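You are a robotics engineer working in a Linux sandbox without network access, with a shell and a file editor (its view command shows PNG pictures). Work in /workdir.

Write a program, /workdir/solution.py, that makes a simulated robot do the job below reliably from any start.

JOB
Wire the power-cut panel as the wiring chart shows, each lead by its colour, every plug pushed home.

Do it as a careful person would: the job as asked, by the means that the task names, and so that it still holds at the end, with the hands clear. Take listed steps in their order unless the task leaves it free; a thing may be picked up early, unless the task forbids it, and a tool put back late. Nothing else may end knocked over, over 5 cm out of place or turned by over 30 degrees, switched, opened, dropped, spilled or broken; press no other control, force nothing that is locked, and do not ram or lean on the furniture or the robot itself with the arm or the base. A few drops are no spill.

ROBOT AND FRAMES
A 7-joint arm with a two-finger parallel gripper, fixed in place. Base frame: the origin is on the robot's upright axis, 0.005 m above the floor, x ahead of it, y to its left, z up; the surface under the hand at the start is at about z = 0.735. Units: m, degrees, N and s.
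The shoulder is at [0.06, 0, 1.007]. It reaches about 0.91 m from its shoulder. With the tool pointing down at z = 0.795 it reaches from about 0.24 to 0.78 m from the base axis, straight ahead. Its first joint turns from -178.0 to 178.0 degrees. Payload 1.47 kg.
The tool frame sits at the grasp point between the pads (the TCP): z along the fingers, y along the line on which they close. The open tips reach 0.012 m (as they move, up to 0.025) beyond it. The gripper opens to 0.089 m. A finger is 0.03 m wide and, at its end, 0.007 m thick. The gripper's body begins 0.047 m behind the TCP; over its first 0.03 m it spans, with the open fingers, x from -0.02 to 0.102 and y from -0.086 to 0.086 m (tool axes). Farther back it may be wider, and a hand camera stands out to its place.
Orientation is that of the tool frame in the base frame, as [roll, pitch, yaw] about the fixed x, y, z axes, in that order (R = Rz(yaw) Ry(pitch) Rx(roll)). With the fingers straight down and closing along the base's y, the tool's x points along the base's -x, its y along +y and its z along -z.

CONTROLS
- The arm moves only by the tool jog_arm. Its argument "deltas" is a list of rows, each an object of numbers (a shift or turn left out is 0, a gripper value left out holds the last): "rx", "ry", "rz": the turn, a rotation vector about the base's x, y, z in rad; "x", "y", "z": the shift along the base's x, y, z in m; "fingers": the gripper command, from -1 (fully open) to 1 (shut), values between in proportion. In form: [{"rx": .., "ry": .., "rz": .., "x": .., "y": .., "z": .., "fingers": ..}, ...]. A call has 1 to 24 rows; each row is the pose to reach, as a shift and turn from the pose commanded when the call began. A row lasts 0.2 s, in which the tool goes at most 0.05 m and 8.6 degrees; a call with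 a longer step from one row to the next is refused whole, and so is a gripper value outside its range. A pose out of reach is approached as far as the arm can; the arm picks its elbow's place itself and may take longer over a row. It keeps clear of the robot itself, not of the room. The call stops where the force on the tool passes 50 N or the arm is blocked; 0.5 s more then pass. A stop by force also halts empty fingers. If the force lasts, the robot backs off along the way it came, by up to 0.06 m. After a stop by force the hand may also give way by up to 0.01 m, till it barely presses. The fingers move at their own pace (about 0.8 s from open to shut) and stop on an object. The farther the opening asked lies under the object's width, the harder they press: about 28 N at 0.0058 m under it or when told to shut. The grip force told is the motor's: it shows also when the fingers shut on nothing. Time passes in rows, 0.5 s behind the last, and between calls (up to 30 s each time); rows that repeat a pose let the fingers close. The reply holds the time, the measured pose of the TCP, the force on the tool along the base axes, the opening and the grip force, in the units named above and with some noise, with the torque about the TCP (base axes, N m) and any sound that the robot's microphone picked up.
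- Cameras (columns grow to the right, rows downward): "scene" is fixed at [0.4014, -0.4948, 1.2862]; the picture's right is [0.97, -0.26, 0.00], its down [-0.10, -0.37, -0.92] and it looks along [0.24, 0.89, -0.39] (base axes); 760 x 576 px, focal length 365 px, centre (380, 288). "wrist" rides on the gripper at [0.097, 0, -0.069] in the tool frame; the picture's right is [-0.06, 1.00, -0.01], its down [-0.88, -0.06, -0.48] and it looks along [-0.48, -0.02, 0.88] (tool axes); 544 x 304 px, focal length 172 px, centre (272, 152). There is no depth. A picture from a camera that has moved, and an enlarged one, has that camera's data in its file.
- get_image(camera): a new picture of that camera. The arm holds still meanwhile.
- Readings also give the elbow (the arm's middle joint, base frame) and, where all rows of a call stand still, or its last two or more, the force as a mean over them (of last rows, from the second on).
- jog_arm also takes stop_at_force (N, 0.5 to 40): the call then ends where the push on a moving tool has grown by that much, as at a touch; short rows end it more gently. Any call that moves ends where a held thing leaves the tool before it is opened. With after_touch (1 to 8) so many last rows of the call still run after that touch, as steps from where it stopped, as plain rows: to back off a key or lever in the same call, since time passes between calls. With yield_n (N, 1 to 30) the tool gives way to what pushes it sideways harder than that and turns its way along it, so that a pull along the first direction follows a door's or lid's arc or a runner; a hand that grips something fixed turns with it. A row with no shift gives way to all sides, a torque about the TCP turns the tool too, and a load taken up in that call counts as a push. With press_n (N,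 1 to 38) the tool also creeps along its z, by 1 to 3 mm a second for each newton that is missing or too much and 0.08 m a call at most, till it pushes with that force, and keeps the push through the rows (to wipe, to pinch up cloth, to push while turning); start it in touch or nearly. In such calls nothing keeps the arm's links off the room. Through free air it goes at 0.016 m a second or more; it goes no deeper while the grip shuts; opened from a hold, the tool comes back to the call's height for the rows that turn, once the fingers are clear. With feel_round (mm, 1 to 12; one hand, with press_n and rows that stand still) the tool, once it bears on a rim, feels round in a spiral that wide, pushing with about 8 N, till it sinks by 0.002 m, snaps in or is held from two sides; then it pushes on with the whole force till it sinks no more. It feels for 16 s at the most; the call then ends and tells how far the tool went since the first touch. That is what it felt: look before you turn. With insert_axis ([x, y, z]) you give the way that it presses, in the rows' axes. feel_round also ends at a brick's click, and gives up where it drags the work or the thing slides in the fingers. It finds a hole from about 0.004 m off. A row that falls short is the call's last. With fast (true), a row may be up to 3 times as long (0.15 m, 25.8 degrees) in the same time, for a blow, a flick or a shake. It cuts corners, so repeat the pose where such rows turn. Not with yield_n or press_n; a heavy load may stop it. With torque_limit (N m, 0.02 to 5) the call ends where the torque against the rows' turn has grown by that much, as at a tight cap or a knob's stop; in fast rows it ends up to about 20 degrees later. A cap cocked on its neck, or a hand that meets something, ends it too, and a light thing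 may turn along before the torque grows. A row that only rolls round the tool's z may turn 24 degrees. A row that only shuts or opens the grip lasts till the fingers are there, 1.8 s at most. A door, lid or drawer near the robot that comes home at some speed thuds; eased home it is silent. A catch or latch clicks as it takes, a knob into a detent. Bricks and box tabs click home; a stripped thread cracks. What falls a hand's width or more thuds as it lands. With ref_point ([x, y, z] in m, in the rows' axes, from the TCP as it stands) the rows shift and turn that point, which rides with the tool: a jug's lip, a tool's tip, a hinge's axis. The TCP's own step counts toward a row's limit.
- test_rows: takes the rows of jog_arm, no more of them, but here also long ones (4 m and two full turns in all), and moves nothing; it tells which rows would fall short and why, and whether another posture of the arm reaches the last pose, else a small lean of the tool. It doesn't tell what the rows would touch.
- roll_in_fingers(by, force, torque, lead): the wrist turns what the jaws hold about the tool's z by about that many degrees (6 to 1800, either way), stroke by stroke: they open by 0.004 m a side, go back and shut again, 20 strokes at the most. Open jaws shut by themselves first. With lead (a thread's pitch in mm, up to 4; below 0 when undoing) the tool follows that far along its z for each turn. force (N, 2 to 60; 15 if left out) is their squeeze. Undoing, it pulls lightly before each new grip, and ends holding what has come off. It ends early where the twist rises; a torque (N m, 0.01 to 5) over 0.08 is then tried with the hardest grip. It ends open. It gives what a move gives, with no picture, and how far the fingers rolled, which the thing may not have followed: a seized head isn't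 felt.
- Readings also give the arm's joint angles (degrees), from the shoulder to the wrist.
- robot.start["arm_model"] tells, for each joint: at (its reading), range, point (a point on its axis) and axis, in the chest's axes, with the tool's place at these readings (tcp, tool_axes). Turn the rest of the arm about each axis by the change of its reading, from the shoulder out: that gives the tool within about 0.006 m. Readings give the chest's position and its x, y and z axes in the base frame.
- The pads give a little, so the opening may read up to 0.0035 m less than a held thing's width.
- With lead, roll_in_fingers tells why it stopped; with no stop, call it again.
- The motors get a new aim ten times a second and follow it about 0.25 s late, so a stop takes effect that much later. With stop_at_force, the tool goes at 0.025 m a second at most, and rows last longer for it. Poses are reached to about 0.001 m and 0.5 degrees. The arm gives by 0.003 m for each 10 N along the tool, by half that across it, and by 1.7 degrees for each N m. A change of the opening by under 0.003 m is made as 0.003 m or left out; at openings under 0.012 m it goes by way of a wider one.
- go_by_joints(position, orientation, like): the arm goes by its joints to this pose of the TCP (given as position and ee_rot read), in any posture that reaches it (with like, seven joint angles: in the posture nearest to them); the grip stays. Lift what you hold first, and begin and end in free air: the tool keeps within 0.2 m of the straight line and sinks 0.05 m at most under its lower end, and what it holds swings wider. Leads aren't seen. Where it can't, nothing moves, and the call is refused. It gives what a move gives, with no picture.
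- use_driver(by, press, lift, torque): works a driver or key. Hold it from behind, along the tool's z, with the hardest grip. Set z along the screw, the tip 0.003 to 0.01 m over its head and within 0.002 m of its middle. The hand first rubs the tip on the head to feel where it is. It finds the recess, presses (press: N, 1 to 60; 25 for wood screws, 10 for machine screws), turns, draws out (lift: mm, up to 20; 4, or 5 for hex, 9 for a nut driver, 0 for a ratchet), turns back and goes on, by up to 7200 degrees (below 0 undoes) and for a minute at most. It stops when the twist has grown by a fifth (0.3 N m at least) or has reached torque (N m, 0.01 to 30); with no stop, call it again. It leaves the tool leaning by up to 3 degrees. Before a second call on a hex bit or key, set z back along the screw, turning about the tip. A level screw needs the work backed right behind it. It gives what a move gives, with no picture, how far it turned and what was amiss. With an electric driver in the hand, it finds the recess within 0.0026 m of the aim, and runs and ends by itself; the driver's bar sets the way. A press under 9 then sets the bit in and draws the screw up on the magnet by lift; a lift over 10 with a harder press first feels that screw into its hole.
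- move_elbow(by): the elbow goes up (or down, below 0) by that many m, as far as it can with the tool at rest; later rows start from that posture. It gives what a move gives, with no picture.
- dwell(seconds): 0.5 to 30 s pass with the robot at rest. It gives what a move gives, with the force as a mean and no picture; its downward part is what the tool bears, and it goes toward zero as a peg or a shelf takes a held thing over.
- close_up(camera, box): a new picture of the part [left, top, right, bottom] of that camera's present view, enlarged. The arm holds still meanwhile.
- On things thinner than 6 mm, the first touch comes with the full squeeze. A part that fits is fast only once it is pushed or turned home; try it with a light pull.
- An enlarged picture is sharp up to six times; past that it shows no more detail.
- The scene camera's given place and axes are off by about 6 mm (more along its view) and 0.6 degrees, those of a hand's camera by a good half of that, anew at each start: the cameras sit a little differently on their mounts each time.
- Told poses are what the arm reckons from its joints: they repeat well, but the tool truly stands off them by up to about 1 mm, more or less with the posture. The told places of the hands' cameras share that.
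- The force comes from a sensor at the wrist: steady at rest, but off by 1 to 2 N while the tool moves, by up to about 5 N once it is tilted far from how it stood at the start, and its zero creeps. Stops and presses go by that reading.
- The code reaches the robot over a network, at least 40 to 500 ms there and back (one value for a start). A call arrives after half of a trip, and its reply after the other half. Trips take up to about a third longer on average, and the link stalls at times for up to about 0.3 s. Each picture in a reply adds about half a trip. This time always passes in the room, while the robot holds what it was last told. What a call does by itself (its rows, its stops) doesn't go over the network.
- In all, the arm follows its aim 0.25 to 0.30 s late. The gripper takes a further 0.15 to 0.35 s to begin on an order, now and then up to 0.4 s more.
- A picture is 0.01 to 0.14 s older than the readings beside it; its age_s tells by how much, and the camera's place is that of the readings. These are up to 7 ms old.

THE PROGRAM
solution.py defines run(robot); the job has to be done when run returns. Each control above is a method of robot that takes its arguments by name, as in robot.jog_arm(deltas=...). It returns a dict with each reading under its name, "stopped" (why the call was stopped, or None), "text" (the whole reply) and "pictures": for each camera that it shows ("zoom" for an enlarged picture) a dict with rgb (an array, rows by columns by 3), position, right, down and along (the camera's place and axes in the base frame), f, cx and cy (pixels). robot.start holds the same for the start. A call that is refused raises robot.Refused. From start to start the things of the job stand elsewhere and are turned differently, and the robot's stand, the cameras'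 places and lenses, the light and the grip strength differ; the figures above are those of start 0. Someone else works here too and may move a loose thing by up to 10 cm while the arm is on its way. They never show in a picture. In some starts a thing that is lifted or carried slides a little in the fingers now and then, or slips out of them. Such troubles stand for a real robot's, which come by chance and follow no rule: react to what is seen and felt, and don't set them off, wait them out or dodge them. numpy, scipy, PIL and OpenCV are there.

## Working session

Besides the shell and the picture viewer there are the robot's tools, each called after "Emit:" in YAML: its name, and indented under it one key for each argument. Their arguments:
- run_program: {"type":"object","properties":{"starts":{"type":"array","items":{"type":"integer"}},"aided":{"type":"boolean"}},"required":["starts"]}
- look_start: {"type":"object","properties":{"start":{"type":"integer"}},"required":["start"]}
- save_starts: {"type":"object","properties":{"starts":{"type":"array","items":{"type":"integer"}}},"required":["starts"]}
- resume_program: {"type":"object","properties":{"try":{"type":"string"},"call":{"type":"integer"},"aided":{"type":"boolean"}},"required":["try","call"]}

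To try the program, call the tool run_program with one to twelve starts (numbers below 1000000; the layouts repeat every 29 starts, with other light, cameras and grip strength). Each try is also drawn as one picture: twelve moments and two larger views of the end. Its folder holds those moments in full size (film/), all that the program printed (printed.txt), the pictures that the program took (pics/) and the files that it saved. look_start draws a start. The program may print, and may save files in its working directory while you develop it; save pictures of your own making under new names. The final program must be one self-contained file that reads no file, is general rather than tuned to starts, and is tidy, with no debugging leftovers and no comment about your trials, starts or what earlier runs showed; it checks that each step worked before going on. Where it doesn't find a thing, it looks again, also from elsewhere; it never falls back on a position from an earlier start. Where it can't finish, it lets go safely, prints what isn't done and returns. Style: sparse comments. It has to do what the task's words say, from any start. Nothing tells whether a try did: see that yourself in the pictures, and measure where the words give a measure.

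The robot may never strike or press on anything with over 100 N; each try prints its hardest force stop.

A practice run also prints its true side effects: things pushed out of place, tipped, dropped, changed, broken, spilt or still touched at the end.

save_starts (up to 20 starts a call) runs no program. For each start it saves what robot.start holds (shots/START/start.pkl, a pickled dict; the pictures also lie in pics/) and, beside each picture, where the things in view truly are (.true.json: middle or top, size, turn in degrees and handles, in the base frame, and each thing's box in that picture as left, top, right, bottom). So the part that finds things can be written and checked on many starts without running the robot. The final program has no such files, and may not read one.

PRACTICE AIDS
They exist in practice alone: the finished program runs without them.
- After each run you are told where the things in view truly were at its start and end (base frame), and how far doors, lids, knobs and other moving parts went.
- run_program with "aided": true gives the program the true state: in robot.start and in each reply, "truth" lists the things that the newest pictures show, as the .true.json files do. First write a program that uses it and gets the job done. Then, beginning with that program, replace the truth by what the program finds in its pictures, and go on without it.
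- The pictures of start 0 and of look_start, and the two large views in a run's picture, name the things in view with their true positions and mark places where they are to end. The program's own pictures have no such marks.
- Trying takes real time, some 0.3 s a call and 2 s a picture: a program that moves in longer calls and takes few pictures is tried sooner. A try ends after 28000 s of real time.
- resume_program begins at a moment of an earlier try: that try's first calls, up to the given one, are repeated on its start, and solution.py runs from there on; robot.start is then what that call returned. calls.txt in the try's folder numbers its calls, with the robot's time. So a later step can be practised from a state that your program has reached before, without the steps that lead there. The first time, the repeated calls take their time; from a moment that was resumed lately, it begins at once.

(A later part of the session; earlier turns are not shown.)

Emit:
run_program:
  starts: [59,70,72,100,61,79,80,73,52,53,55,56]

```text
start 59: the program ran to its end; ended at 932 s after 479 calls; force stops 0; side effects: none; picture: runs/038_start59/film.png
truly, at the start (base frame, m): red lead middle [0.485, 0.016, 0.749]; red plug middle [0.349, 0.245, 0.752], turned 34.0 degrees; red plug middle [0.618, -0.213, 0.752], turned -143.0 degrees; black lead middle [0.427, 0.183, 0.749]; black plug middle [0.322, 0.304, 0.752], turned 49.0 degrees; black plug middle [0.526, 0.055, 0.752], turned -140.0 degrees; yellow lead middle [0.43, 0.233, 0.749]; yellow plug middle [0.393, 0.376, 0.752], turned 19.0 degrees; yellow plug middle [0.527, 0.134, 0.752], turned -110.0 degrees; blue lead middle [0.537, -0.073, 0.749]; blue plug middle [0.36, 0.19, 0.752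], turned 36.0 degrees; blue plug middle [0.72, -0.333, 0.752], turned -145.0 degrees; white lead middle [0.671, -0.177, 0.749]; white plug middle [0.589, -0.077, 0.751], turned 70.0 degrees; white plug middle [0.729, -0.301, 0.752], turned -157.0 degrees; green lead middle [0.719, -0.173, 0.75]
truly, at the end (base frame, m): red lead middle [0.404, 0.18, 0.76]; red plug middle [0.397, 0.393, 0.78], turned -57.0 degrees; red plug middle [0.575, 0.111, 0.78], turned -58.0 degrees; black lead middle [0.497, 0.078, 0.765]; black plug middle [0.536, 0.175, 0.78], turned -58.0 degrees; black plug middle [0.598, 0.075, 0.78], turned -58.0 degrees; yellow lead middle [0.384, 0.266, 0.77]; yellow plug middle [0.426, 0.353, 0.78], turned -58.0 degrees; yellow plug middle [0.469, 0.283, 0.78], turned -57.0 degrees; blue lead middle [0.526, -0.043, 0.758]; blue plug middle [0.515, 0.212, 0.78], turned -58.0 degrees; blue plug middle [0.744, -0.154, 0.779], turned -58.0 degrees; white lead middle [0.621, -0.092, 0.771]; white plug middle [0.644, 0.001, 0.78], turned -57.0 degrees; white plug middle [0.713, -0.107, 0.78], turned -58.0 degrees; green lead middle [0.699, -0.185, 0.756]
All leads are wired as the chart shows, and every plug is home.
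1 greL~ 2 3 blaL~ 4 5 6 yelL~ 7 8 redL~ 9 10 11

start 70: the program ran to its end; ended at 1052 s after 572 calls; force stops 0; side effects: none; picture: runs/038_start70/film.png
truly, at the start (base frame, m): red lead middle [0.569, 0.078, 0.746]; red plug middle [0.371, 0.249, 0.75], turned 47.0 degrees; red plug middle [0.759, -0.107, 0.75], turned -134.0 degrees; black lead middle [0.463, 0.239, 0.746]; black plug middle [0.367, 0.367, 0.75], turned 30.0 degrees; black plug middle [0.591, 0.146, 0.75], turned -117.0 degrees; yellow lead middle [0.45, 0.227, 0.75]; yellow plug middle [0.35, 0.322, 0.751], turned 45.0 degrees; yellow plug middle [0.527, 0.098, 0.75], turned -153.0 degrees; blue lead middle [0.469, 0.028, 0.746]; blue plug middle [0.305, 0.293, 0.75], turned 17.0 degrees; blue plug middle [0.655, -0.196, 0.75], turned -85.0 degrees; white lead middle [0.716, -0.167, 0.747]; white plug middle [0.633, -0.08, 0.749], turned 32.0 degrees; white plug middle [0.739, -0.284, 0.75], turned 157.0 degrees; green lead middle [0.725, -0.094, 0.749]
truly, at the end (base frame, m): red lead middle [0.392, 0.233, 0.756]; red plug middle [0.38, 0.44, 0.777], turned -53.0 degrees; red plug middle [0.577, 0.171, 0.777], turned -54.0 degrees; black lead middle [0.502, 0.132, 0.761]; black plug middle [0.533, 0.231, 0.777], turned -54.0 degrees; black plug middle [0.603, 0.136, 0.777], turned -54.0 degrees; yellow lead middle [0.387, 0.307, 0.766]; yellow plug middle [0.411, 0.401, 0.778], turned -53.0 degrees; yellow plug middle [0.459, 0.335, 0.778], turned -53.0 degrees; blue lead middle [0.528, 0.027, 0.755]; blue plug middle [0.509, 0.267, 0.777], turned -54.0 degrees; blue plug middle [0.764, -0.082, 0.777], turned -55.0 degrees; white lead middle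 [0.641, -0.027, 0.764]; white plug middle [0.653, 0.066, 0.777], turned -54.0 degrees; white plug middle [0.729, -0.038, 0.777], turned -53.0 degrees; green lead middle [0.711, -0.116, 0.756]
All leads are wired as the chart shows, and every plug is home.
1 2 3 greL~ blaR~ 4 redR~ blaL~ redR~ 5 whiR~ greL~ whiR~ 6 7 8 9 10 11

start 72: the program ran to its end; ended at 921 s after 487 calls; force stops 2, the hardest at 105 N; side effects: none; picture: runs/038_start72/film.png
truly, at the start (base frame, m): red lead middle [0.331, 0.275, 0.75]; red plug middle [0.196, 0.498, 0.754], turned 43.0 degrees; red plug middle [0.47, 0.061, 0.754], turned -122.0 degrees; black lead middle [0.329, 0.416, 0.751]; black plug middle [0.256, 0.556, 0.754], turned 23.0 degrees; black plug middle [0.423, 0.293, 0.754], turned -159.0 degrees; yellow lead middle [0.304, 0.379, 0.751]; yellow plug middle [0.221, 0.508, 0.754], turned 33.0 degrees; yellow plug middle [0.386, 0.249, 0.754], turned -147.0 degrees; blue lead middle [0.292, 0.266, 0.75]; blue plug middle [0.098, 0.48, 0.754], turned 59.0 degrees; blue plug middle [0.441, 0.019, 0.754], turned -117.0 degrees; white lead middle [0.549, 0.06, 0.752]; white plug middle [0.45, 0.152, 0.753], turned 40.0 degrees; white plug middle [0.665, -0.012, 0.754], turned -119.0 degrees; green lead middle [0.608, 0.002, 0.752]
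truly, at the end (base frame, m): red lead middle [0.262, 0.361, 0.76]; red plug middle [0.251, 0.566, 0.782], turned -53.0 degrees; red plug middle [0.449, 0.297, 0.781], turned -54.0 degrees; black lead middle [0.375, 0.257, 0.765]; black plug middle [0.405, 0.358, 0.782], turned -53.0 degrees; black plug middle [0.475, 0.263, 0.782], turned -54.0 degrees; yellow lead middle [0.241, 0.441, 0.77]; yellow plug middle [0.282, 0.527, 0.782], turned -54.0 degrees; yellow plug middle [0.331, 0.462, 0.782], turned -54.0 degrees; blue lead middle [0.405, 0.148, 0.76]; blue plug middle [0.381, 0.393, 0.782], turned -53.0 degrees; blue plug middle [0.636, 0.045, 0.782], turned -55.0 degrees; white lead middle [0.507, 0.1, 0.775]; white plug middle [0.526, 0.193, 0.782], turned -53.0 degrees; white plug middle [0.602, 0.089, 0.782], turned -54.0 degrees; green lead middle [0.599, 0.011, 0.758]
All leads are wired as the chart shows, and every plug is home.
1 greL~ 2 3 yelL~ 4 5 6 blaR~ 7 blaL~ 8 9 10 11

start 100: the program ran to its end; ended at 1523 s after 979 calls; force stops 0; side effects: none; picture: runs/038_start100/film.png
truly, at the start (base frame, m): red lead middle [0.483, 0.188, 0.751]; red plug middle [0.273, 0.326, 0.754], turned 78.0 degrees; red plug middle [0.585, -0.035, 0.754], turned -174.0 degrees; black lead middle [0.494, 0.244, 0.751]; black plug middle [0.435, 0.389, 0.754], turned 14.0 degrees; black plug middle [0.601, 0.131, 0.754], turned -131.0 degrees; yellow lead middle [0.396, 0.29, 0.753]; yellow plug middle [0.316, 0.419, 0.755], turned 38.0 degrees; yellow plug middle [0.46, 0.151, 0.755], turned -148.0 degrees; blue lead middle [0.575, -0.042, 0.751]; blue plug middle [0.386, 0.2, 0.755], turned 26.0 degrees; blue plug middle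 [0.735, -0.274, 0.755], turned 167.0 degrees; white lead middle [0.747, -0.162, 0.757]; white plug middle [0.657, -0.061, 0.757], turned 42.0 degrees; white plug middle [0.814, -0.259, 0.754], turned -83.0 degrees; green lead middle [0.727, -0.119, 0.752]
truly, at the end (base frame, m): red lead middle [0.409, 0.236, 0.76]; red plug middle [0.404, 0.441, 0.782], turned -56.0 degrees; red plug middle [0.59, 0.163, 0.782], turned -56.0 degrees; black lead middle [0.487, 0.263, 0.769]; black plug middle [0.547, 0.226, 0.782], turned -58.0 degrees; black plug middle [0.519, 0.186, 0.784], turned 17.0 degrees; yellow lead middle [0.389, 0.316, 0.767]; yellow plug middle [0.432, 0.4, 0.782], turned -56.0 degrees; yellow plug middle [0.478, 0.332, 0.783], turned -54.0 degrees; blue lead middle [0.546, 0.009, 0.759]; blue plug middle [0.526, 0.263, 0.783], turned -56.0 degrees; blue plug middle [0.767, -0.096, 0.782], turned -56.0 degrees; white lead middle [0.643, -0.029, 0.777]; white plug middle [0.662, 0.056, 0.782], turned -55.0 degrees; white plug middle [0.734, -0.051, 0.783], turned -140.0 degrees; green lead middle [0.72, -0.129, 0.761]
Stopped, as it took too many tries. Not plugged in: battery 12 V.
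1 2 blaL~ 3 4 5mmmmmm 6w whiRsp whiR~ whiR~ blaRt blaR blaR 7 greL~ 8 9 10 blaR blaR blaR blaR blaR blaR blaR blaR blaR blaR blaR blaR blaR blaR blaR blaR blaR blaR blaR blaR blaR blaR blaR blaR blaR blaR blaR blaR blaR blaR blaR blaR blaR blaR blaR blaR blaR blaR blaR blaR blaR blaR

start 61: the program ran to its end; ended at 1291 s after 565 calls; force stops 0; side effects: none; picture: runs/038_start61/film.png
truly, at the start (base frame, m): red lead middle [0.533, 0.129, 0.751]; red plug middle [0.385, 0.351, 0.755], turned 32.0 degrees; red plug middle [0.676, -0.092, 0.755], turned -129.0 degrees; black lead middle [0.487, 0.274, 0.751]; black plug middle [0.396, 0.405, 0.755], turned 22.0 degrees; black plug middle [0.578, 0.152, 0.755], turned -176.0 degrees; yellow lead middle [0.416, 0.318, 0.751]; yellow plug middle [0.328, 0.443, 0.755], turned 35.0 degrees; yellow plug middle [0.504, 0.192, 0.755], turned -144.0 degrees; blue lead middle [0.503, 0.097, 0.751]; blue plug middle [0.317, 0.334, 0.755], turned 50.0 degrees; blue plug middle [0.686, -0.147, 0.755], turned -128.0 degrees; white lead middle [0.786, -0.067, 0.753]; white plug middle [0.725, 0.054, 0.754], turned 29.0 degrees; green lead middle [0.785, -0.057, 0.753]; green plug middle [0.637, 0.061, 0.755], turned 65.0 degrees
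truly, at the end (base frame, m): red lead middle [0.428, 0.282, 0.761]; red plug middle [0.405, 0.49, 0.783], turned -53.0 degrees; red plug middle [0.604, 0.222, 0.782], turned -53.0 degrees; black lead middle [0.531, 0.182, 0.766]; black plug middle [0.56, 0.283, 0.783], turned -53.0 degrees; black plug middle [0.631, 0.188, 0.783], turned -53.0 degrees; yellow lead middle [0.396, 0.365, 0.771]; yellow plug middle [0.437, 0.452, 0.783], turned -54.0 degrees; yellow plug middle [0.485, 0.386, 0.783], turned -52.0 degrees; blue lead middle [0.564, 0.069, 0.761]; blue plug middle [0.536, 0.318, 0.783], turned -53.0 degrees; blue plug middle [0.794, -0.028, 0.783], turned -54.0 degrees; white lead middle [0.665, 0.026, 0.774]; white plug middle [0.682, 0.119, 0.783], turned -53.0 degrees; white plug middle [0.759, 0.016, 0.783], turned -53.0 degrees; green lead middle [0.758, -0.053, 0.759]
All leads are wired as the chart shows, and every plug is home.
1 2 blaL~ greL~ greL~ greL~ 3 4 redL~ 5 whiLt~ whiR~ 6 7 8 9 10 greL~ 11

start 79: the program ran to its end; ended at 889 s after 464 calls; force stops 0; side effects: none; picture: runs/038_start79/film.png
truly, at the start (base frame, m): red lead middle [0.561, 0.118, 0.744]; red plug middle [0.378, 0.31, 0.745], turned -24.0 degrees; red plug middle [0.712, -0.101, 0.745], turned 133.0 degrees; black lead middle [0.459, 0.312, 0.742]; black plug middle [0.34, 0.412, 0.745], turned 40.0 degrees; black plug middle [0.604, 0.251, 0.745], turned -119.0 degrees; yellow lead middle [0.381, 0.345, 0.742]; yellow plug middle [0.263, 0.441, 0.746], turned 56.0 degrees; yellow plug middle [0.49, 0.237, 0.746], turned -136.0 degrees; blue lead middle [0.559, 0.098, 0.742]; blue plug middle [0.341, 0.312, 0.746], turned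 68.0 degrees; blue plug middle [0.772, -0.114, 0.747], turned -148.0 degrees; white lead middle [0.795, -0.054, 0.742]; white plug middle [0.705, 0.041, 0.744], turned 30.0 degrees; white plug middle [0.882, -0.154, 0.745], turned -123.0 degrees; green lead middle [0.766, 0.057, 0.743]
truly, at the end (base frame, m): red lead middle [0.393, 0.313, 0.755]; red plug middle [0.366, 0.516, 0.773], turned -131.0 degrees; red plug middle [0.587, 0.267, 0.773], turned 1.0 degrees; black lead middle [0.514, 0.224, 0.757]; black plug middle [0.538, 0.323, 0.774], turned -49.0 degrees; black plug middle [0.616, 0.235, 0.773], turned -48.0 degrees; yellow lead middle [0.368, 0.391, 0.761]; yellow plug middle [0.4, 0.48, 0.773], turned -48.0 degrees; yellow plug middle [0.454, 0.419, 0.774], turned -47.0 degrees; blue lead middle [0.575, 0.105, 0.75]; blue plug middle [0.511, 0.356, 0.773], turned -48.0 degrees; blue plug middle [0.798, 0.034, 0.774], turned -48.0 degrees; white lead middle [0.674, 0.074, 0.762]; white plug middle [0.673, 0.171, 0.773], turned -49.0 degrees; white plug middle [0.759, 0.074, 0.774], turned -48.0 degrees; green lead middle [0.746, 0.005, 0.749]
All leads are wired as the chart shows, and every plug is home.
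1 2 3 4 blaR~ 5 6 blaL~ 7 8 bluL~ 9 10 11

start 80: the program ran to its end; ended at 1017 s after 462 calls; force stops 0; side effects: none; picture: runs/038_start80/film.png
truly, at the start (base frame, m): red lead middle [0.482, 0.175, 0.747]; red plug middle [0.355, 0.41, 0.751], turned 26.0 degrees; red plug middle [0.614, -0.057, 0.75], turned -150.0 degrees; black lead middle [0.344, 0.403, 0.747]; black plug middle [0.248, 0.533, 0.75], turned 37.0 degrees; black plug middle [0.441, 0.274, 0.75], turned -146.0 degrees; yellow lead middle [0.283, 0.363, 0.747]; yellow plug middle [0.212, 0.497, 0.751], turned 37.0 degrees; yellow plug middle [0.383, 0.253, 0.751], turned -121.0 degrees; blue lead middle [0.353, 0.188, 0.747]; blue plug middle [0.187, 0.435, 0.751], turned 20.0 degrees; blue plug middle [0.554, -0.011, 0.751], turned -165.0 degrees; white lead middle [0.565, 0.049, 0.75]; white plug middle [0.455, 0.125, 0.75], turned 65.0 degrees; white plug middle [0.657, -0.052, 0.75], turned -142.0 degrees; green lead middle [0.62, 0.04, 0.748]
truly, at the end (base frame, m): red lead middle [0.273, 0.356, 0.757]; red plug middle [0.247, 0.565, 0.778], turned -50.0 degrees; red plug middle [0.459, 0.307, 0.778], turned -51.0 degrees; black lead middle [0.384, 0.267, 0.762]; black plug middle [0.412, 0.365, 0.778], turned -51.0 degrees; black plug middle [0.487, 0.274, 0.778], turned -50.0 degrees; yellow lead middle [0.247, 0.439, 0.762]; yellow plug middle [0.281, 0.528, 0.778], turned -51.0 degrees; yellow plug middle [0.332, 0.465, 0.778], turned -49.0 degrees; blue lead middle [0.425, 0.154, 0.756]; blue plug middle [0.386, 0.4, 0.779], turned -50.0 degrees; blue plug middle [0.661, 0.066, 0.778], turned -51.0 degrees; white lead middle [0.53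, 0.111, 0.772]; white plug middle [0.542, 0.207, 0.779], turned -51.0 degrees; white plug middle [0.623, 0.107, 0.778], turned -51.0 degrees; green lead middle [0.612, 0.033, 0.754]
All leads are wired as the chart shows, and every plug is home.
greL~ 1 2 blaL~ 3 4 5 6 7 blaL~ 8 9 10 11

start 73: the program ran to its end; ended at 1001 s after 509 calls; force stops 0; side effects: none; picture: runs/038_start73/film.png
truly, at the start (base frame, m): red lead middle [0.449, 0.239, 0.744]; red plug middle [0.26, 0.426, 0.748], turned 44.0 degrees; red plug middle [0.607, 0.029, 0.748], turned -157.0 degrees; black lead middle [0.388, 0.358, 0.745]; black plug middle [0.314, 0.487, 0.748], turned 3.0 degrees; black plug middle [0.525, 0.291, 0.748], turned -110.0 degrees; yellow lead middle [0.328, 0.341, 0.747]; yellow plug middle [0.202, 0.42, 0.749], turned 71.0 degrees; yellow plug middle [0.461, 0.266, 0.749], turned -117.0 degrees; blue lead middle [0.497, 0.109, 0.744]; blue plug middle [0.281, 0.344, 0.749], turned 43.0 degrees; blue plug middle [0.712, -0.126, 0.749], turned -138.0 degrees; white lead middle [0.667, 0.084, 0.746]; white plug middle [0.577, 0.166, 0.747], turned 70.0 degrees; white plug middle [0.715, -0.04, 0.748], turned -161.0 degrees; green lead middle [0.728, 0.051, 0.746]
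truly, at the end (base frame, m): red lead middle [0.326, 0.333, 0.756]; red plug middle [0.281, 0.535, 0.776], turned -44.0 degrees; red plug middle [0.518, 0.3, 0.776], turned -45.0 degrees; black lead middle [0.449, 0.248, 0.765]; black plug middle [0.464, 0.352, 0.777], turned -45.0 degrees; black plug middle [0.548, 0.269, 0.776], turned -45.0 degrees; yellow lead middle [0.286, 0.416, 0.764]; yellow plug middle [0.318, 0.502, 0.776], turned -45.0 degrees; yellow plug middle [0.375, 0.444, 0.776], turned -44.0 degrees; blue lead middle [0.506, 0.139, 0.753]; blue plug middle [0.436, 0.384, 0.776], turned -44.0 degrees; blue plug middle [0.742, 0.08, 0.776], turned -45.0 degrees; white lead middle [0.611, 0.11, 0.767]; white plug middle [0.609, 0.208, 0.776], turned -45.0 degrees; white plug middle [0.7, 0.117, 0.776], turned -45.0 degrees; green lead middle [0.703, 0.04, 0.753]
All leads are wired as the chart shows, and every plug is home.
1 2 3 blaR~ 4 redL~ redL~ 5 greL~ 6 7 8 blaL~ 9 10 11

start 52: the program ran to its end; ended at 1083 s after 480 calls; force stops 0; side effects: none; picture: runs/038_start52/film.png
truly, at the start (base frame, m): red lead middle [0.388, 0.18, 0.735]; red plug middle [0.224, 0.381, 0.739], turned 20.0 degrees; red plug middle [0.539, -0.033, 0.739], turned -136.0 degrees; black lead middle [0.425, 0.263, 0.737]; black plug middle [0.376, 0.406, 0.739], turned 32.0 degrees; black plug middle [0.495, 0.149, 0.74], turned -122.0 degrees; yellow lead middle [0.327, 0.348, 0.736]; yellow plug middle [0.216, 0.454, 0.739], turned 45.0 degrees; yellow plug middle [0.44, 0.244, 0.74], turned -131.0 degrees; blue lead middle [0.456, 0.132, 0.736]; blue plug middle [0.27, 0.351, 0.74], turned -3.0 degrees; blue plug middle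 [0.671, -0.09, 0.739], turned -123.0 degrees; white lead middle [0.719, -0.058, 0.736]; white plug middle [0.612, 0.025, 0.738], turned 51.0 degrees; white plug middle [0.84, -0.117, 0.739], turned -110.0 degrees; green lead middle [0.702, 0.028, 0.737]
truly, at the end (base frame, m): red lead middle [0.318, 0.302, 0.746]; red plug middle [0.288, 0.503, 0.766], turned -47.0 degrees; red plug middle [0.514, 0.257, 0.767], turned -48.0 degrees; black lead middle [0.45, 0.211, 0.752]; black plug middle [0.462, 0.312, 0.766], turned -48.0 degrees; black plug middle [0.543, 0.225, 0.767], turned -47.0 degrees; yellow lead middle [0.292, 0.378, 0.754]; yellow plug middle [0.323, 0.468, 0.767], turned -48.0 degrees; yellow plug middle [0.377, 0.407, 0.767], turned -47.0 degrees; blue lead middle [0.491, 0.096, 0.744]; blue plug middle [0.435, 0.344, 0.767], turned -46.0 degrees; blue plug middle [0.726, 0.026, 0.767], turned -48.0 degrees; white lead middle [0.594, 0.068, 0.753]; white plug middle [0.601, 0.162, 0.767], turned -48.0 degrees; white plug middle [0.688, 0.067, 0.766], turned -47.0 degrees; green lead middle [0.682, -0.009, 0.744]
All leads are wired as the chart shows, and every plug is home.
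blaL~ 1 2 blaL~ 3 4 5 6 bluL~ greL~ 7w 8 9 10 11

start 53: the program ran to its end; ended at 924 s after 452 calls; force stops 0; side effects: none; picture: runs/038_start53/film.png
truly, at the start (base frame, m): red lead middle [0.489, 0.349, 0.739]; red plug middle [0.327, 0.561, 0.743], turned 38.0 degrees; red plug middle [0.652, 0.138, 0.743], turned -142.0 degrees; black lead middle [0.465, 0.291, 0.74]; black plug middle [0.369, 0.418, 0.743], turned 46.0 degrees; black plug middle [0.53, 0.144, 0.743], turned -152.0 degrees; yellow lead middle [0.344, 0.372, 0.74]; yellow plug middle [0.23, 0.474, 0.743], turned 48.0 degrees; yellow plug middle [0.46, 0.27, 0.743], turned -132.0 degrees; blue lead middle [0.501, 0.138, 0.739]; blue plug middle [0.282, 0.37, 0.743], turned 43.0 degrees; blue plug middle [0.72, -0.093, 0.743], turned -137.0 degrees; white lead middle [0.691, -0.005, 0.74]; white plug middle [0.598, 0.095, 0.742], turned 39.0 degrees; white plug middle [0.785, -0.103, 0.743], turned -145.0 degrees; green lead middle [0.725, 0.045, 0.744]
truly, at the end (base frame, m): red lead middle [0.369, 0.35, 0.749]; red plug middle [0.35, 0.555, 0.771], turned -51.0 degrees; red plug middle [0.558, 0.294, 0.771], turned -51.0 degrees; black lead middle [0.484, 0.252, 0.758]; black plug middle [0.511, 0.353, 0.771], turned -52.0 degrees; black plug middle [0.585, 0.26, 0.771], turned -51.0 degrees; yellow lead middle [0.346, 0.429, 0.758]; yellow plug middle [0.382, 0.517, 0.771], turned -51.0 degrees; yellow plug middle [0.433, 0.454, 0.771], turned -51.0 degrees; blue lead middle [0.526, 0.137, 0.749]; blue plug middle [0.486, 0.387, 0.771], turned -51.0 degrees; blue plug middle [0.756, 0.049, 0.771], turned -51.0 degrees; white lead middle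 [0.627, 0.097, 0.764]; white plug middle [0.639, 0.193, 0.772], turned -51.0 degrees; white plug middle [0.72, 0.093, 0.771], turned -51.0 degrees; green lead middle [0.707, 0.023, 0.748]
All leads are wired as the chart shows, and every plug is home.
1 redL~ 2 3 4 greL~ 5 6 redR~ 7 8 9 10 11

start 55: the program ran to its end; ended at 1097 s after 496 calls; force stops 0; side effects: none; picture: runs/038_start55/film.png
truly, at the start (base frame, m): red lead middle [0.33, 0.268, 0.744]; red plug middle [0.095, 0.381, 0.748], turned 69.0 degrees; red plug middle [0.54, 0.108, 0.748], turned -124.0 degrees; black lead middle [0.298, 0.394, 0.745]; black plug middle [0.183, 0.498, 0.748], turned 37.0 degrees; black plug middle [0.418, 0.309, 0.748], turned -134.0 degrees; yellow lead middle [0.245, 0.354, 0.745]; yellow plug middle [0.109, 0.42, 0.748], turned 47.0 degrees; yellow plug middle [0.386, 0.295, 0.748], turned -118.0 degrees; blue lead middle [0.518, 0.126, 0.744]; blue plug middle [0.26, 0.274, 0.748], turned 94.0 degrees; blue plug middle [0.759, -0.046, 0.748], turned -156.0 degrees; white lead middle [0.659, 0.088, 0.745]; white plug middle [0.585, 0.195, 0.747], turned 18.0 degrees; white plug middle [0.772, 0.018, 0.748], turned -119.0 degrees; green lead middle [0.671, 0.146, 0.746]
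truly, at the end (base frame, m): red lead middle [0.239, 0.357, 0.754]; red plug middle [0.169, 0.551, 0.775], turned -37.0 degrees; red plug middle [0.435, 0.35, 0.776], turned -38.0 degrees; black lead middle [0.384, 0.288, 0.76]; black plug middle [0.374, 0.394, 0.776], turned -38.0 degrees; black plug middle [0.468, 0.323, 0.776], turned -37.0 degrees; yellow lead middle [0.197, 0.428, 0.76]; yellow plug middle [0.209, 0.523, 0.776], turned -38.0 degrees; yellow plug middle [0.274, 0.474, 0.775], turned -37.0 degrees; blue lead middle [0.435, 0.193, 0.753]; blue plug middle [0.342, 0.421, 0.776], turned -37.0 degrees; blue plug middle [0.685, 0.16, 0.776], turned -38.0 degrees; white lead middle [0.545, 0.178, 0.772]; white plug middle [0.537, 0.271, 0.777], turned -37.0 degrees; white plug middle [0.64, 0.193, 0.776], turned -38.0 degrees; green lead middle [0.657, 0.116, 0.752]
All leads are wired as the chart shows, and every plug is home.
greL~ 1 2 blaR~ 3 4 blaL~ 5 6 blaR~ 7 8 9 10 whiL~ 11

start 56: the program ran to its end; ended at 898 s after 459 calls; force stops 0; side effects: none; picture: runs/038_start56/film.png
truly, at the start (base frame, m): red lead middle [0.387, 0.196, 0.744]; red plug middle [0.343, 0.444, 0.747], turned 9.0 degrees; red plug middle [0.525, -0.018, 0.747], turned -148.0 degrees; black lead middle [0.416, 0.325, 0.744]; black plug middle [0.379, 0.478, 0.747], turned 2.0 degrees; black plug middle [0.504, 0.193, 0.747], turned -140.0 degrees; yellow lead middle [0.416, 0.392, 0.744]; yellow plug middle [0.319, 0.504, 0.748], turned 55.0 degrees; yellow plug middle [0.506, 0.269, 0.747], turned -144.0 degrees; blue lead middle [0.441, 0.179, 0.743]; blue plug middle [0.274, 0.45, 0.747], turned 32.0 degrees; blue plug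 middle [0.608, -0.092, 0.747], turned -148.0 degrees; white lead middle [0.659, -0.08, 0.744]; white plug middle [0.596, 0.011, 0.746], turned 67.0 degrees; white plug middle [0.614, -0.194, 0.747], turned 138.0 degrees; green lead middle [0.669, 0.021, 0.745]
truly, at the end (base frame, m): red lead middle [0.358, 0.348, 0.755]; red plug middle [0.531, 0.266, 0.775], turned -60.0 degrees; black lead middle [0.451, 0.237, 0.761]; black plug middle [0.494, 0.33, 0.776], turned -60.0 degrees; black plug middle [0.554, 0.229, 0.775], turned -60.0 degrees; yellow lead middle [0.34, 0.438, 0.761]; yellow plug middle [0.392, 0.513, 0.775], turned -60.0 degrees; yellow plug middle [0.432, 0.442, 0.775], turned -59.0 degrees; blue lead middle [0.473, 0.126, 0.753]; blue plug middle [0.474, 0.369, 0.775], turned -60.0 degrees; blue plug middle [0.691, -0.005, 0.774], turned -60.0 degrees; white lead middle [0.569, 0.061, 0.768]; white plug middle [0.596, 0.154, 0.775], turned -60.0 degrees; white plug middle [0.66, 0.042, 0.775], turned -60.0 degrees; green lead middle [0.635, -0.027, 0.752]; green plug middle [0.618, 0.117, 0.776], turned -60.0 degrees
All leads are wired as the chart shows, and every plug is home.
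1 greL~ 2 3 greL~ 4 yelR~ 5 6 7 8 9 10 11
```

```bash
cd /workdir && cp -r src src_038 && wc -l src/*.py && grep -n 'limit' runs/038_start72/log.txt | head; cat lg.sh; ls runs/038_start72 | head -30
```

```text
  230 src/a_base.py
  218 src/b_panel.py
  189 src/c_leads.py
   42 src/d_hand.py
  317 src/e_cords.py
  273 src/f_job.py
   21 src/z_collect.py
  111 src/z_dev.py
   59 src/z_exp1.py
   43 src/z_exp2.py
   18 src/z_exp3.py
   16 src/z_exp4.py
   31 src/z_expx.py
   11 src/z_main.py
 1579 total
2:      ! row 8: the force on the tool passed its limit at 58 N (the readings are from af [-535 -408 309] [ 1.6 -0.4  1.9]
#!/bin/bash
grep -v '^    loads\|^    push\|^  all' runs/$1/log.txt | sed -n "/survey ${2:-0} /,/survey ${3:-99} /p" | cut -c1-150
calls.txt
data.pkl
film
film.png
log.txt
maps0.png
maps1.png
maps2.png
pics
printed.txt
solution.py
```

```bash
cd /workdir && cat src/a_base.py src/d_hand.py
```

```text
"""Wires the power-cut panel: six leads, each plug pushed home in the socket that the chart names.

Once the panel is found, all work is done in its frame: x along the row of sockets, y into the
devices, z up from the table, with the origin under the leftmost socket.
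"""
from collections import Counter, namedtuple
from itertools import product
from operator import itemgetter

import cv2
import numpy as np
from scipy import ndimage, sparse
from scipy.optimize import least_squares
from scipy.spatial.distance import cdist
from scipy.spatial.transform import Rotation

MM = 0.001
X, Y, Z = np.eye(3)
SURFACE = 0.735
FULL_OPENING = 0.0888
FINGERTIP = 0.025

Kind = namedtuple("Kind", "width height tip rim")
BARREL = Kind(12 * MM, 12 * MM, 10 * MM, (7.2 * MM, 7.2 * MM))
LAN = Kind(15 * MM, 13 * MM, 13 * MM, (14 * MM, 10.2 * MM))
USB = Kind(17 * MM, 10 * MM, 9 * MM, (14 * MM, 6.3 * MM))
BODY = 28 * MM

# The sockets from left to right, with their kind and nominal distance from the first.
SOCKETS = {
    "terminal POWER": (BARREL, 0.0), "terminal LAN": (LAN, 0.050),
    "router WAN": (LAN, 0.131), "router LAN 1": (LAN, 0.174), "router LAN 2": (LAN, 0.216),
    "router POWER": (BARREL, 0.259),
    "battery 9 V": (BARREL, 0.334), "battery 12 V": (BARREL, 0.377), "battery 24 V": (BARREL, 0.420),
    "battery USB": (USB, 0.463), "battery LIGHT": (BARREL, 0.506),
    "phone POWER": (BARREL, 0.592), "phone LAN": (LAN, 0.648),
}
CHART = {
    "red": ("terminal POWER", "battery 9 V"),
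    "black": ("router POWER", "battery 12 V"),
    "yellow": ("terminal LAN", "router WAN"),
    "blue": ("router LAN 2", "phone LAN"),
    "white": ("battery USB", "phone POWER"),
    "green": ("battery LIGHT",),
}
LENGTH = {"red": 0.535, "black": 0.33, "yellow": 0.3, "blue": 0.635, "white": 0.28, "green": 0.4}
COLOUR = {socket: colour for colour, sockets in CHART.items() for socket in sockets}
SOCKET_HEIGHT = 0.0345
# The strip of table before the panel.
STRIP = np.array([[-0.075, -0.2], [0.88, -0.004]])


class GiveUp(Exception):
    pass


def heading(yaw):
    return np.array([np.cos(np.radians(yaw)), np.sin(np.radians(yaw)), 0.0])


def wrap(angle):
    return (angle + 180) % 360 - 180


def bearing(vector):
    return 90 + wrap(np.degrees(np.arctan2(vector[1], vector[0])) - 90)


def turned(yaw, pitch=0.0, roll=0.0):
    """Axes whose x has this heading and rises by pitch."""
    return Rotation.from_euler("ZYX", [yaw, -pitch, roll], degrees=True).as_matrix()


def hand_axes(yaw, lean, roll=0.0):
    """Fingers down and leaning toward the heading, with the camera on that side."""
    return turned(yaw, 0, roll) @ turned(0, lean, 180)


def lattice(origin, across, columns, along, rows):
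    return origin + columns[None, :, None] * across + rows[:, None, None] * along


class View:
    """A picture with its camera."""

    def __init__(self, picture):
        self.rgb = np.asarray(picture["rgb"], np.float32)
        self.pos = np.array(picture["position"], float)
        self.axes = Rotation.from_matrix(np.transpose([picture[k] for k in ("right", "down", "along")])).as_matrix()
        self.f = picture["f"]
        self.centre = np.array([picture["cx"], picture["cy"]]) - 0.5

    def correct(self, error):
        self.pos = self.pos + self.axes @ error[:3]
        self.axes = self.axes @ Rotation.from_rotvec(error[3:]).as_matrix()
        return self

    def reframe(self, origin, axes):
        self.pos, self.axes = axes.T @ (self.pos - origin), axes.T @ self.axes
        return self

    def project(self, points):
        local = (points - self.pos) @ self.axes
        return self.centre + self.f * local[..., :2] / np.maximum(local[..., 2:], 1e-3)

    def sample(self, points, image=None):
        """The image at a 2-D array of points; NaN outside the picture."""
        pixels = np.clip(self.project(points), -9, 9999).astype(np.float32)
        return cv2.remap(self.rgb if image is None else image, pixels, None, cv2.INTER_LINEAR,
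                         borderMode=cv2.BORDER_CONSTANT, borderValue=(np.nan,) * 4)

    def streaks(self, points):
        """How sharp the edges are that run along the rows of a 2-D array of points."""
        return (np.nansum(np.diff(np.log(self.sample(points) + 15), axis=0), axis=1) ** 2).sum()


class Arm:
    """The robot's moves, readings and wrist pictures, in a frame of our choice."""

    def __init__(self, robot):
        self.robot = robot
        self.reply = robot.start
        self.origin, self.frame = np.zeros(3), np.eye(3)
        self.camera = View(robot.start["pictures"]["wrist"]).reframe(self.pos, self.axes)
        self.camera_error = np.zeros(6)
        self.popped = False
        self.reframe(SURFACE * Z)

    def reframe(self, origin, yaw=0.0):
        self.origin, self.frame = self.origin + self.frame @ origin, self.frame @ turned(yaw)

    @property
    def pos(self):
        return self.frame.T @ (self.reply["position"] - self.origin)

    @property
    def axes(self):
        return self.frame.T @ Rotation.from_euler("xyz", self.reply["ee_rot"], degrees=True).as_matrix()

    @property
    def shoulder(self):
        return self.frame.T @ (self.reply["chest position"] + np.array(self.robot.start["arm_model"]["point"][0]) - self.origin)

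    @property
    def force(self):
        return self.frame.T @ self.reply.get("mean force", self.reply["wrist_force"])

    @property
    def torque(self):
        return self.frame.T @ self.reply["torque"]

    @property
    def opening(self):
        return self.reply["opening"]

    @property
    def angles(self):
        """Yaw (-90 to 270, so that the wrist never winds past the robot), lean and roll."""
        yaw, roll, lean = Rotation.from_matrix(self.axes @ turned(0, 0, 180)).as_euler("ZXY", degrees=True)
        return np.array([90 + wrap(yaw - 90), -lean, roll])

    def between_fingers(self, point):
        """Where a point lies in the hand once the fingers have centred it."""
        return (point - self.pos) @ self.axes * [1, 0, 1]

    def heard(self, sound):
        return any(line.startswith("heard") and sound in line for line in self.reply["text"].splitlines())

    def jog(self, steps, opening=None, **options):
        """Runs rows given as (shift, turn) six-vectors; tells whether they ran to their end."""
        rows = []
        for step in steps:
            values = np.r_[self.frame @ step[:3], self.frame @ step[3:]]
            rows.append(dict(zip(("x", "y", "z", "rx", "ry", "rz"), map(float, values))))
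            if opening is not None:
                rows[-1]["fingers"] = float(np.clip(1 - 2 * opening / FULL_OPENING, -1, 1))
        self.reply = self.robot.jog_arm(deltas=rows, **options)
        self.popped |= self.heard("pop")
        return not self.reply["stopped"]

    def shift(self, by, step=0.03, settle=0, **options):
        count = int(np.clip(np.ceil(np.linalg.norm(by) / step), 1, 24 - settle))
        return self.jog([np.r_[by * min(1, (i + 1) / count), 0, 0, 0] for i in range(count + settle)], **options)

    def fingers(self, opening):
        self.shift(np.zeros(3), settle=4, opening=opening)

    def move(self, pos, yaw, lean, roll=0.0, step=0.04, settle=0, **options):
        start, angles = self.pos, self.angles
        swing = np.array([90 + wrap(yaw - 90), lean, roll]) - angles
        count = int(max(np.linalg.norm(pos - start) / step, np.linalg.norm(swing) / 7)) + 1
        parts = np.minimum(1, np.arange(1, count + settle + 1) / count)
        for chunk in np.array_split(parts, (len(parts) + 23) // 24):
            here, axes = self.pos, self.axes
            steps = [np.r_[start + part * (pos - start) - here,
                           Rotation.from_matrix(hand_axes(*(angles + part * swing)) @ axes.T).as_rotvec()]
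                     for part in chunk]
            if not self.jog(steps, **options) or np.linalg.norm(here + steps[-1][:3] - self.pos) > 8 * MM:
                return False
        return True

    def go_to(self, pos, yaw, lean, roll=0.0):
        """Goes to a pose in free air in the plain posture, with the elbow up."""
        axes, outward = self.frame @ hand_axes(yaw, lean, roll), bearing(pos - self.shoulder)
        posture = np.array([wrap(outward + bearing(self.frame[:, 0])), 0, 0, 110, 0, 50, outward - 90 - wrap(yaw - 90)])
        try:
            self.reply = self.robot.go_by_joints(
                position=(self.origin + self.frame @ pos).tolist(), like=posture.tolist(),
                orientation=Rotation.from_matrix(axes).as_euler("xyz", degrees=True).tolist())
        except self.robot.Refused:
            self.move(pos, yaw, lean, roll, settle=1)

    def camera_to(self, pos, yaw, lean):
        self.go_to(pos - hand_axes(yaw, lean) @ self.camera.pos, yaw, lean)

    def look(self, at=None, zoom=1.0):
        if at is None:
            picture = self.robot.get_image(camera="wrist")["pictures"]["wrist"]
        else:
            size = np.array(self.camera.rgb.shape[1::-1])
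            half = size / (2 * zoom)
            middle = np.clip(self.camera.project(self.axes.T @ (at - self.pos)), half, size - half)
            box = np.r_[middle - half, middle + half].tolist()
            picture = self.robot.close_up(camera="wrist", box=box)["pictures"]["zoom"]
        return View(picture).correct(self.camera_error).reframe(self.origin, self.frame)

    def zoom_for(self, span, distance):
        return float(np.clip(self.camera.rgb.shape[1] * distance / (span * self.camera.f), 1, 6))


# ---------------------------------------------------------------- room for the hand

Grip = namedtuple("Grip", "pos yaw lean roll opening")
LEANS = (8, 14, 20, 26, 32)
RELEASE = 0.024


def grip_at(spot, yaw, lean, opening, roll=0.0):
    """The hand over a spot, with its lowest corner at the spot's height and the fingers' toe 12 mm ahead."""
    axes = hand_axes(yaw, lean, roll)
    tips = spot + (0.012 - 0.015 * np.cos(np.radians(lean))) * heading(yaw)
    tips += abs(axes[2]) @ [0.015, opening / 2 + 0.007, 0] * Z
    return Grip(tips - FINGERTIP * axes[:, 2], 90 + wrap(yaw - 90), lean, roll, opening)


def block(low, high):
    """Points that fill a box."""
    spans = [np.linspace(a, b, int(np.ceil((b - a) / 0.008)) + 1) for a, b in zip(low, high)]
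    return np.stack(np.meshgrid(*spans), -1).reshape(-1, 3)


# The board's edge, the faces of the devices, the handset, and the lamp.
PANEL = np.vstack([block((-0.055, -0.002, 0), (0.805, -0.002, 0.015)), block((-0.037, 0, 0.015), (0.285, 0, 0.052)),
                   block((0.305, 0, 0.015), (0.535, 0, 0.064)), block((0.56, 0, 0.015), (0.68, 0, 0.055)),
                   block((0.56, 0.06, 0.085), (0.68, 0.06, 0.085)), block((0.735, 0.022, 0.09), (0.79, 0.05, 0.12))])


def hand_fits(grip, obstacles, margin=2 * MM):
    ahead, aside, down = ((obstacles - grip.pos) @ hand_axes(*grip[1:4])).T
    up = (FINGERTIP - down) / MM
    side = grip.opening / 2 + MM * np.interp(up, [6, 7, 40, 50, 57, 63], [7, 15, 15, 26, 38, 53])
    back, front = np.where(up < 68, 0.015, 0.03), np.where(up < 68, 0.015, 0.115)
    return not ((up > -1) & (abs(aside) < side + margin) & (ahead > -back - margin) & (ahead < front + margin)).any()


def in_reach(arm, grip):
    shoulder = arm.shoulder - grip.pos
    x, y, z = shoulder @ hand_axes(*grip[1:4])
    outward = np.degrees(np.arctan2(-shoulder[1], -shoulder[0]))
    return np.hypot(z + 0.247, np.hypot(x, y) - 0.076) < 0.632 and abs(grip.yaw - outward) < 168
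```

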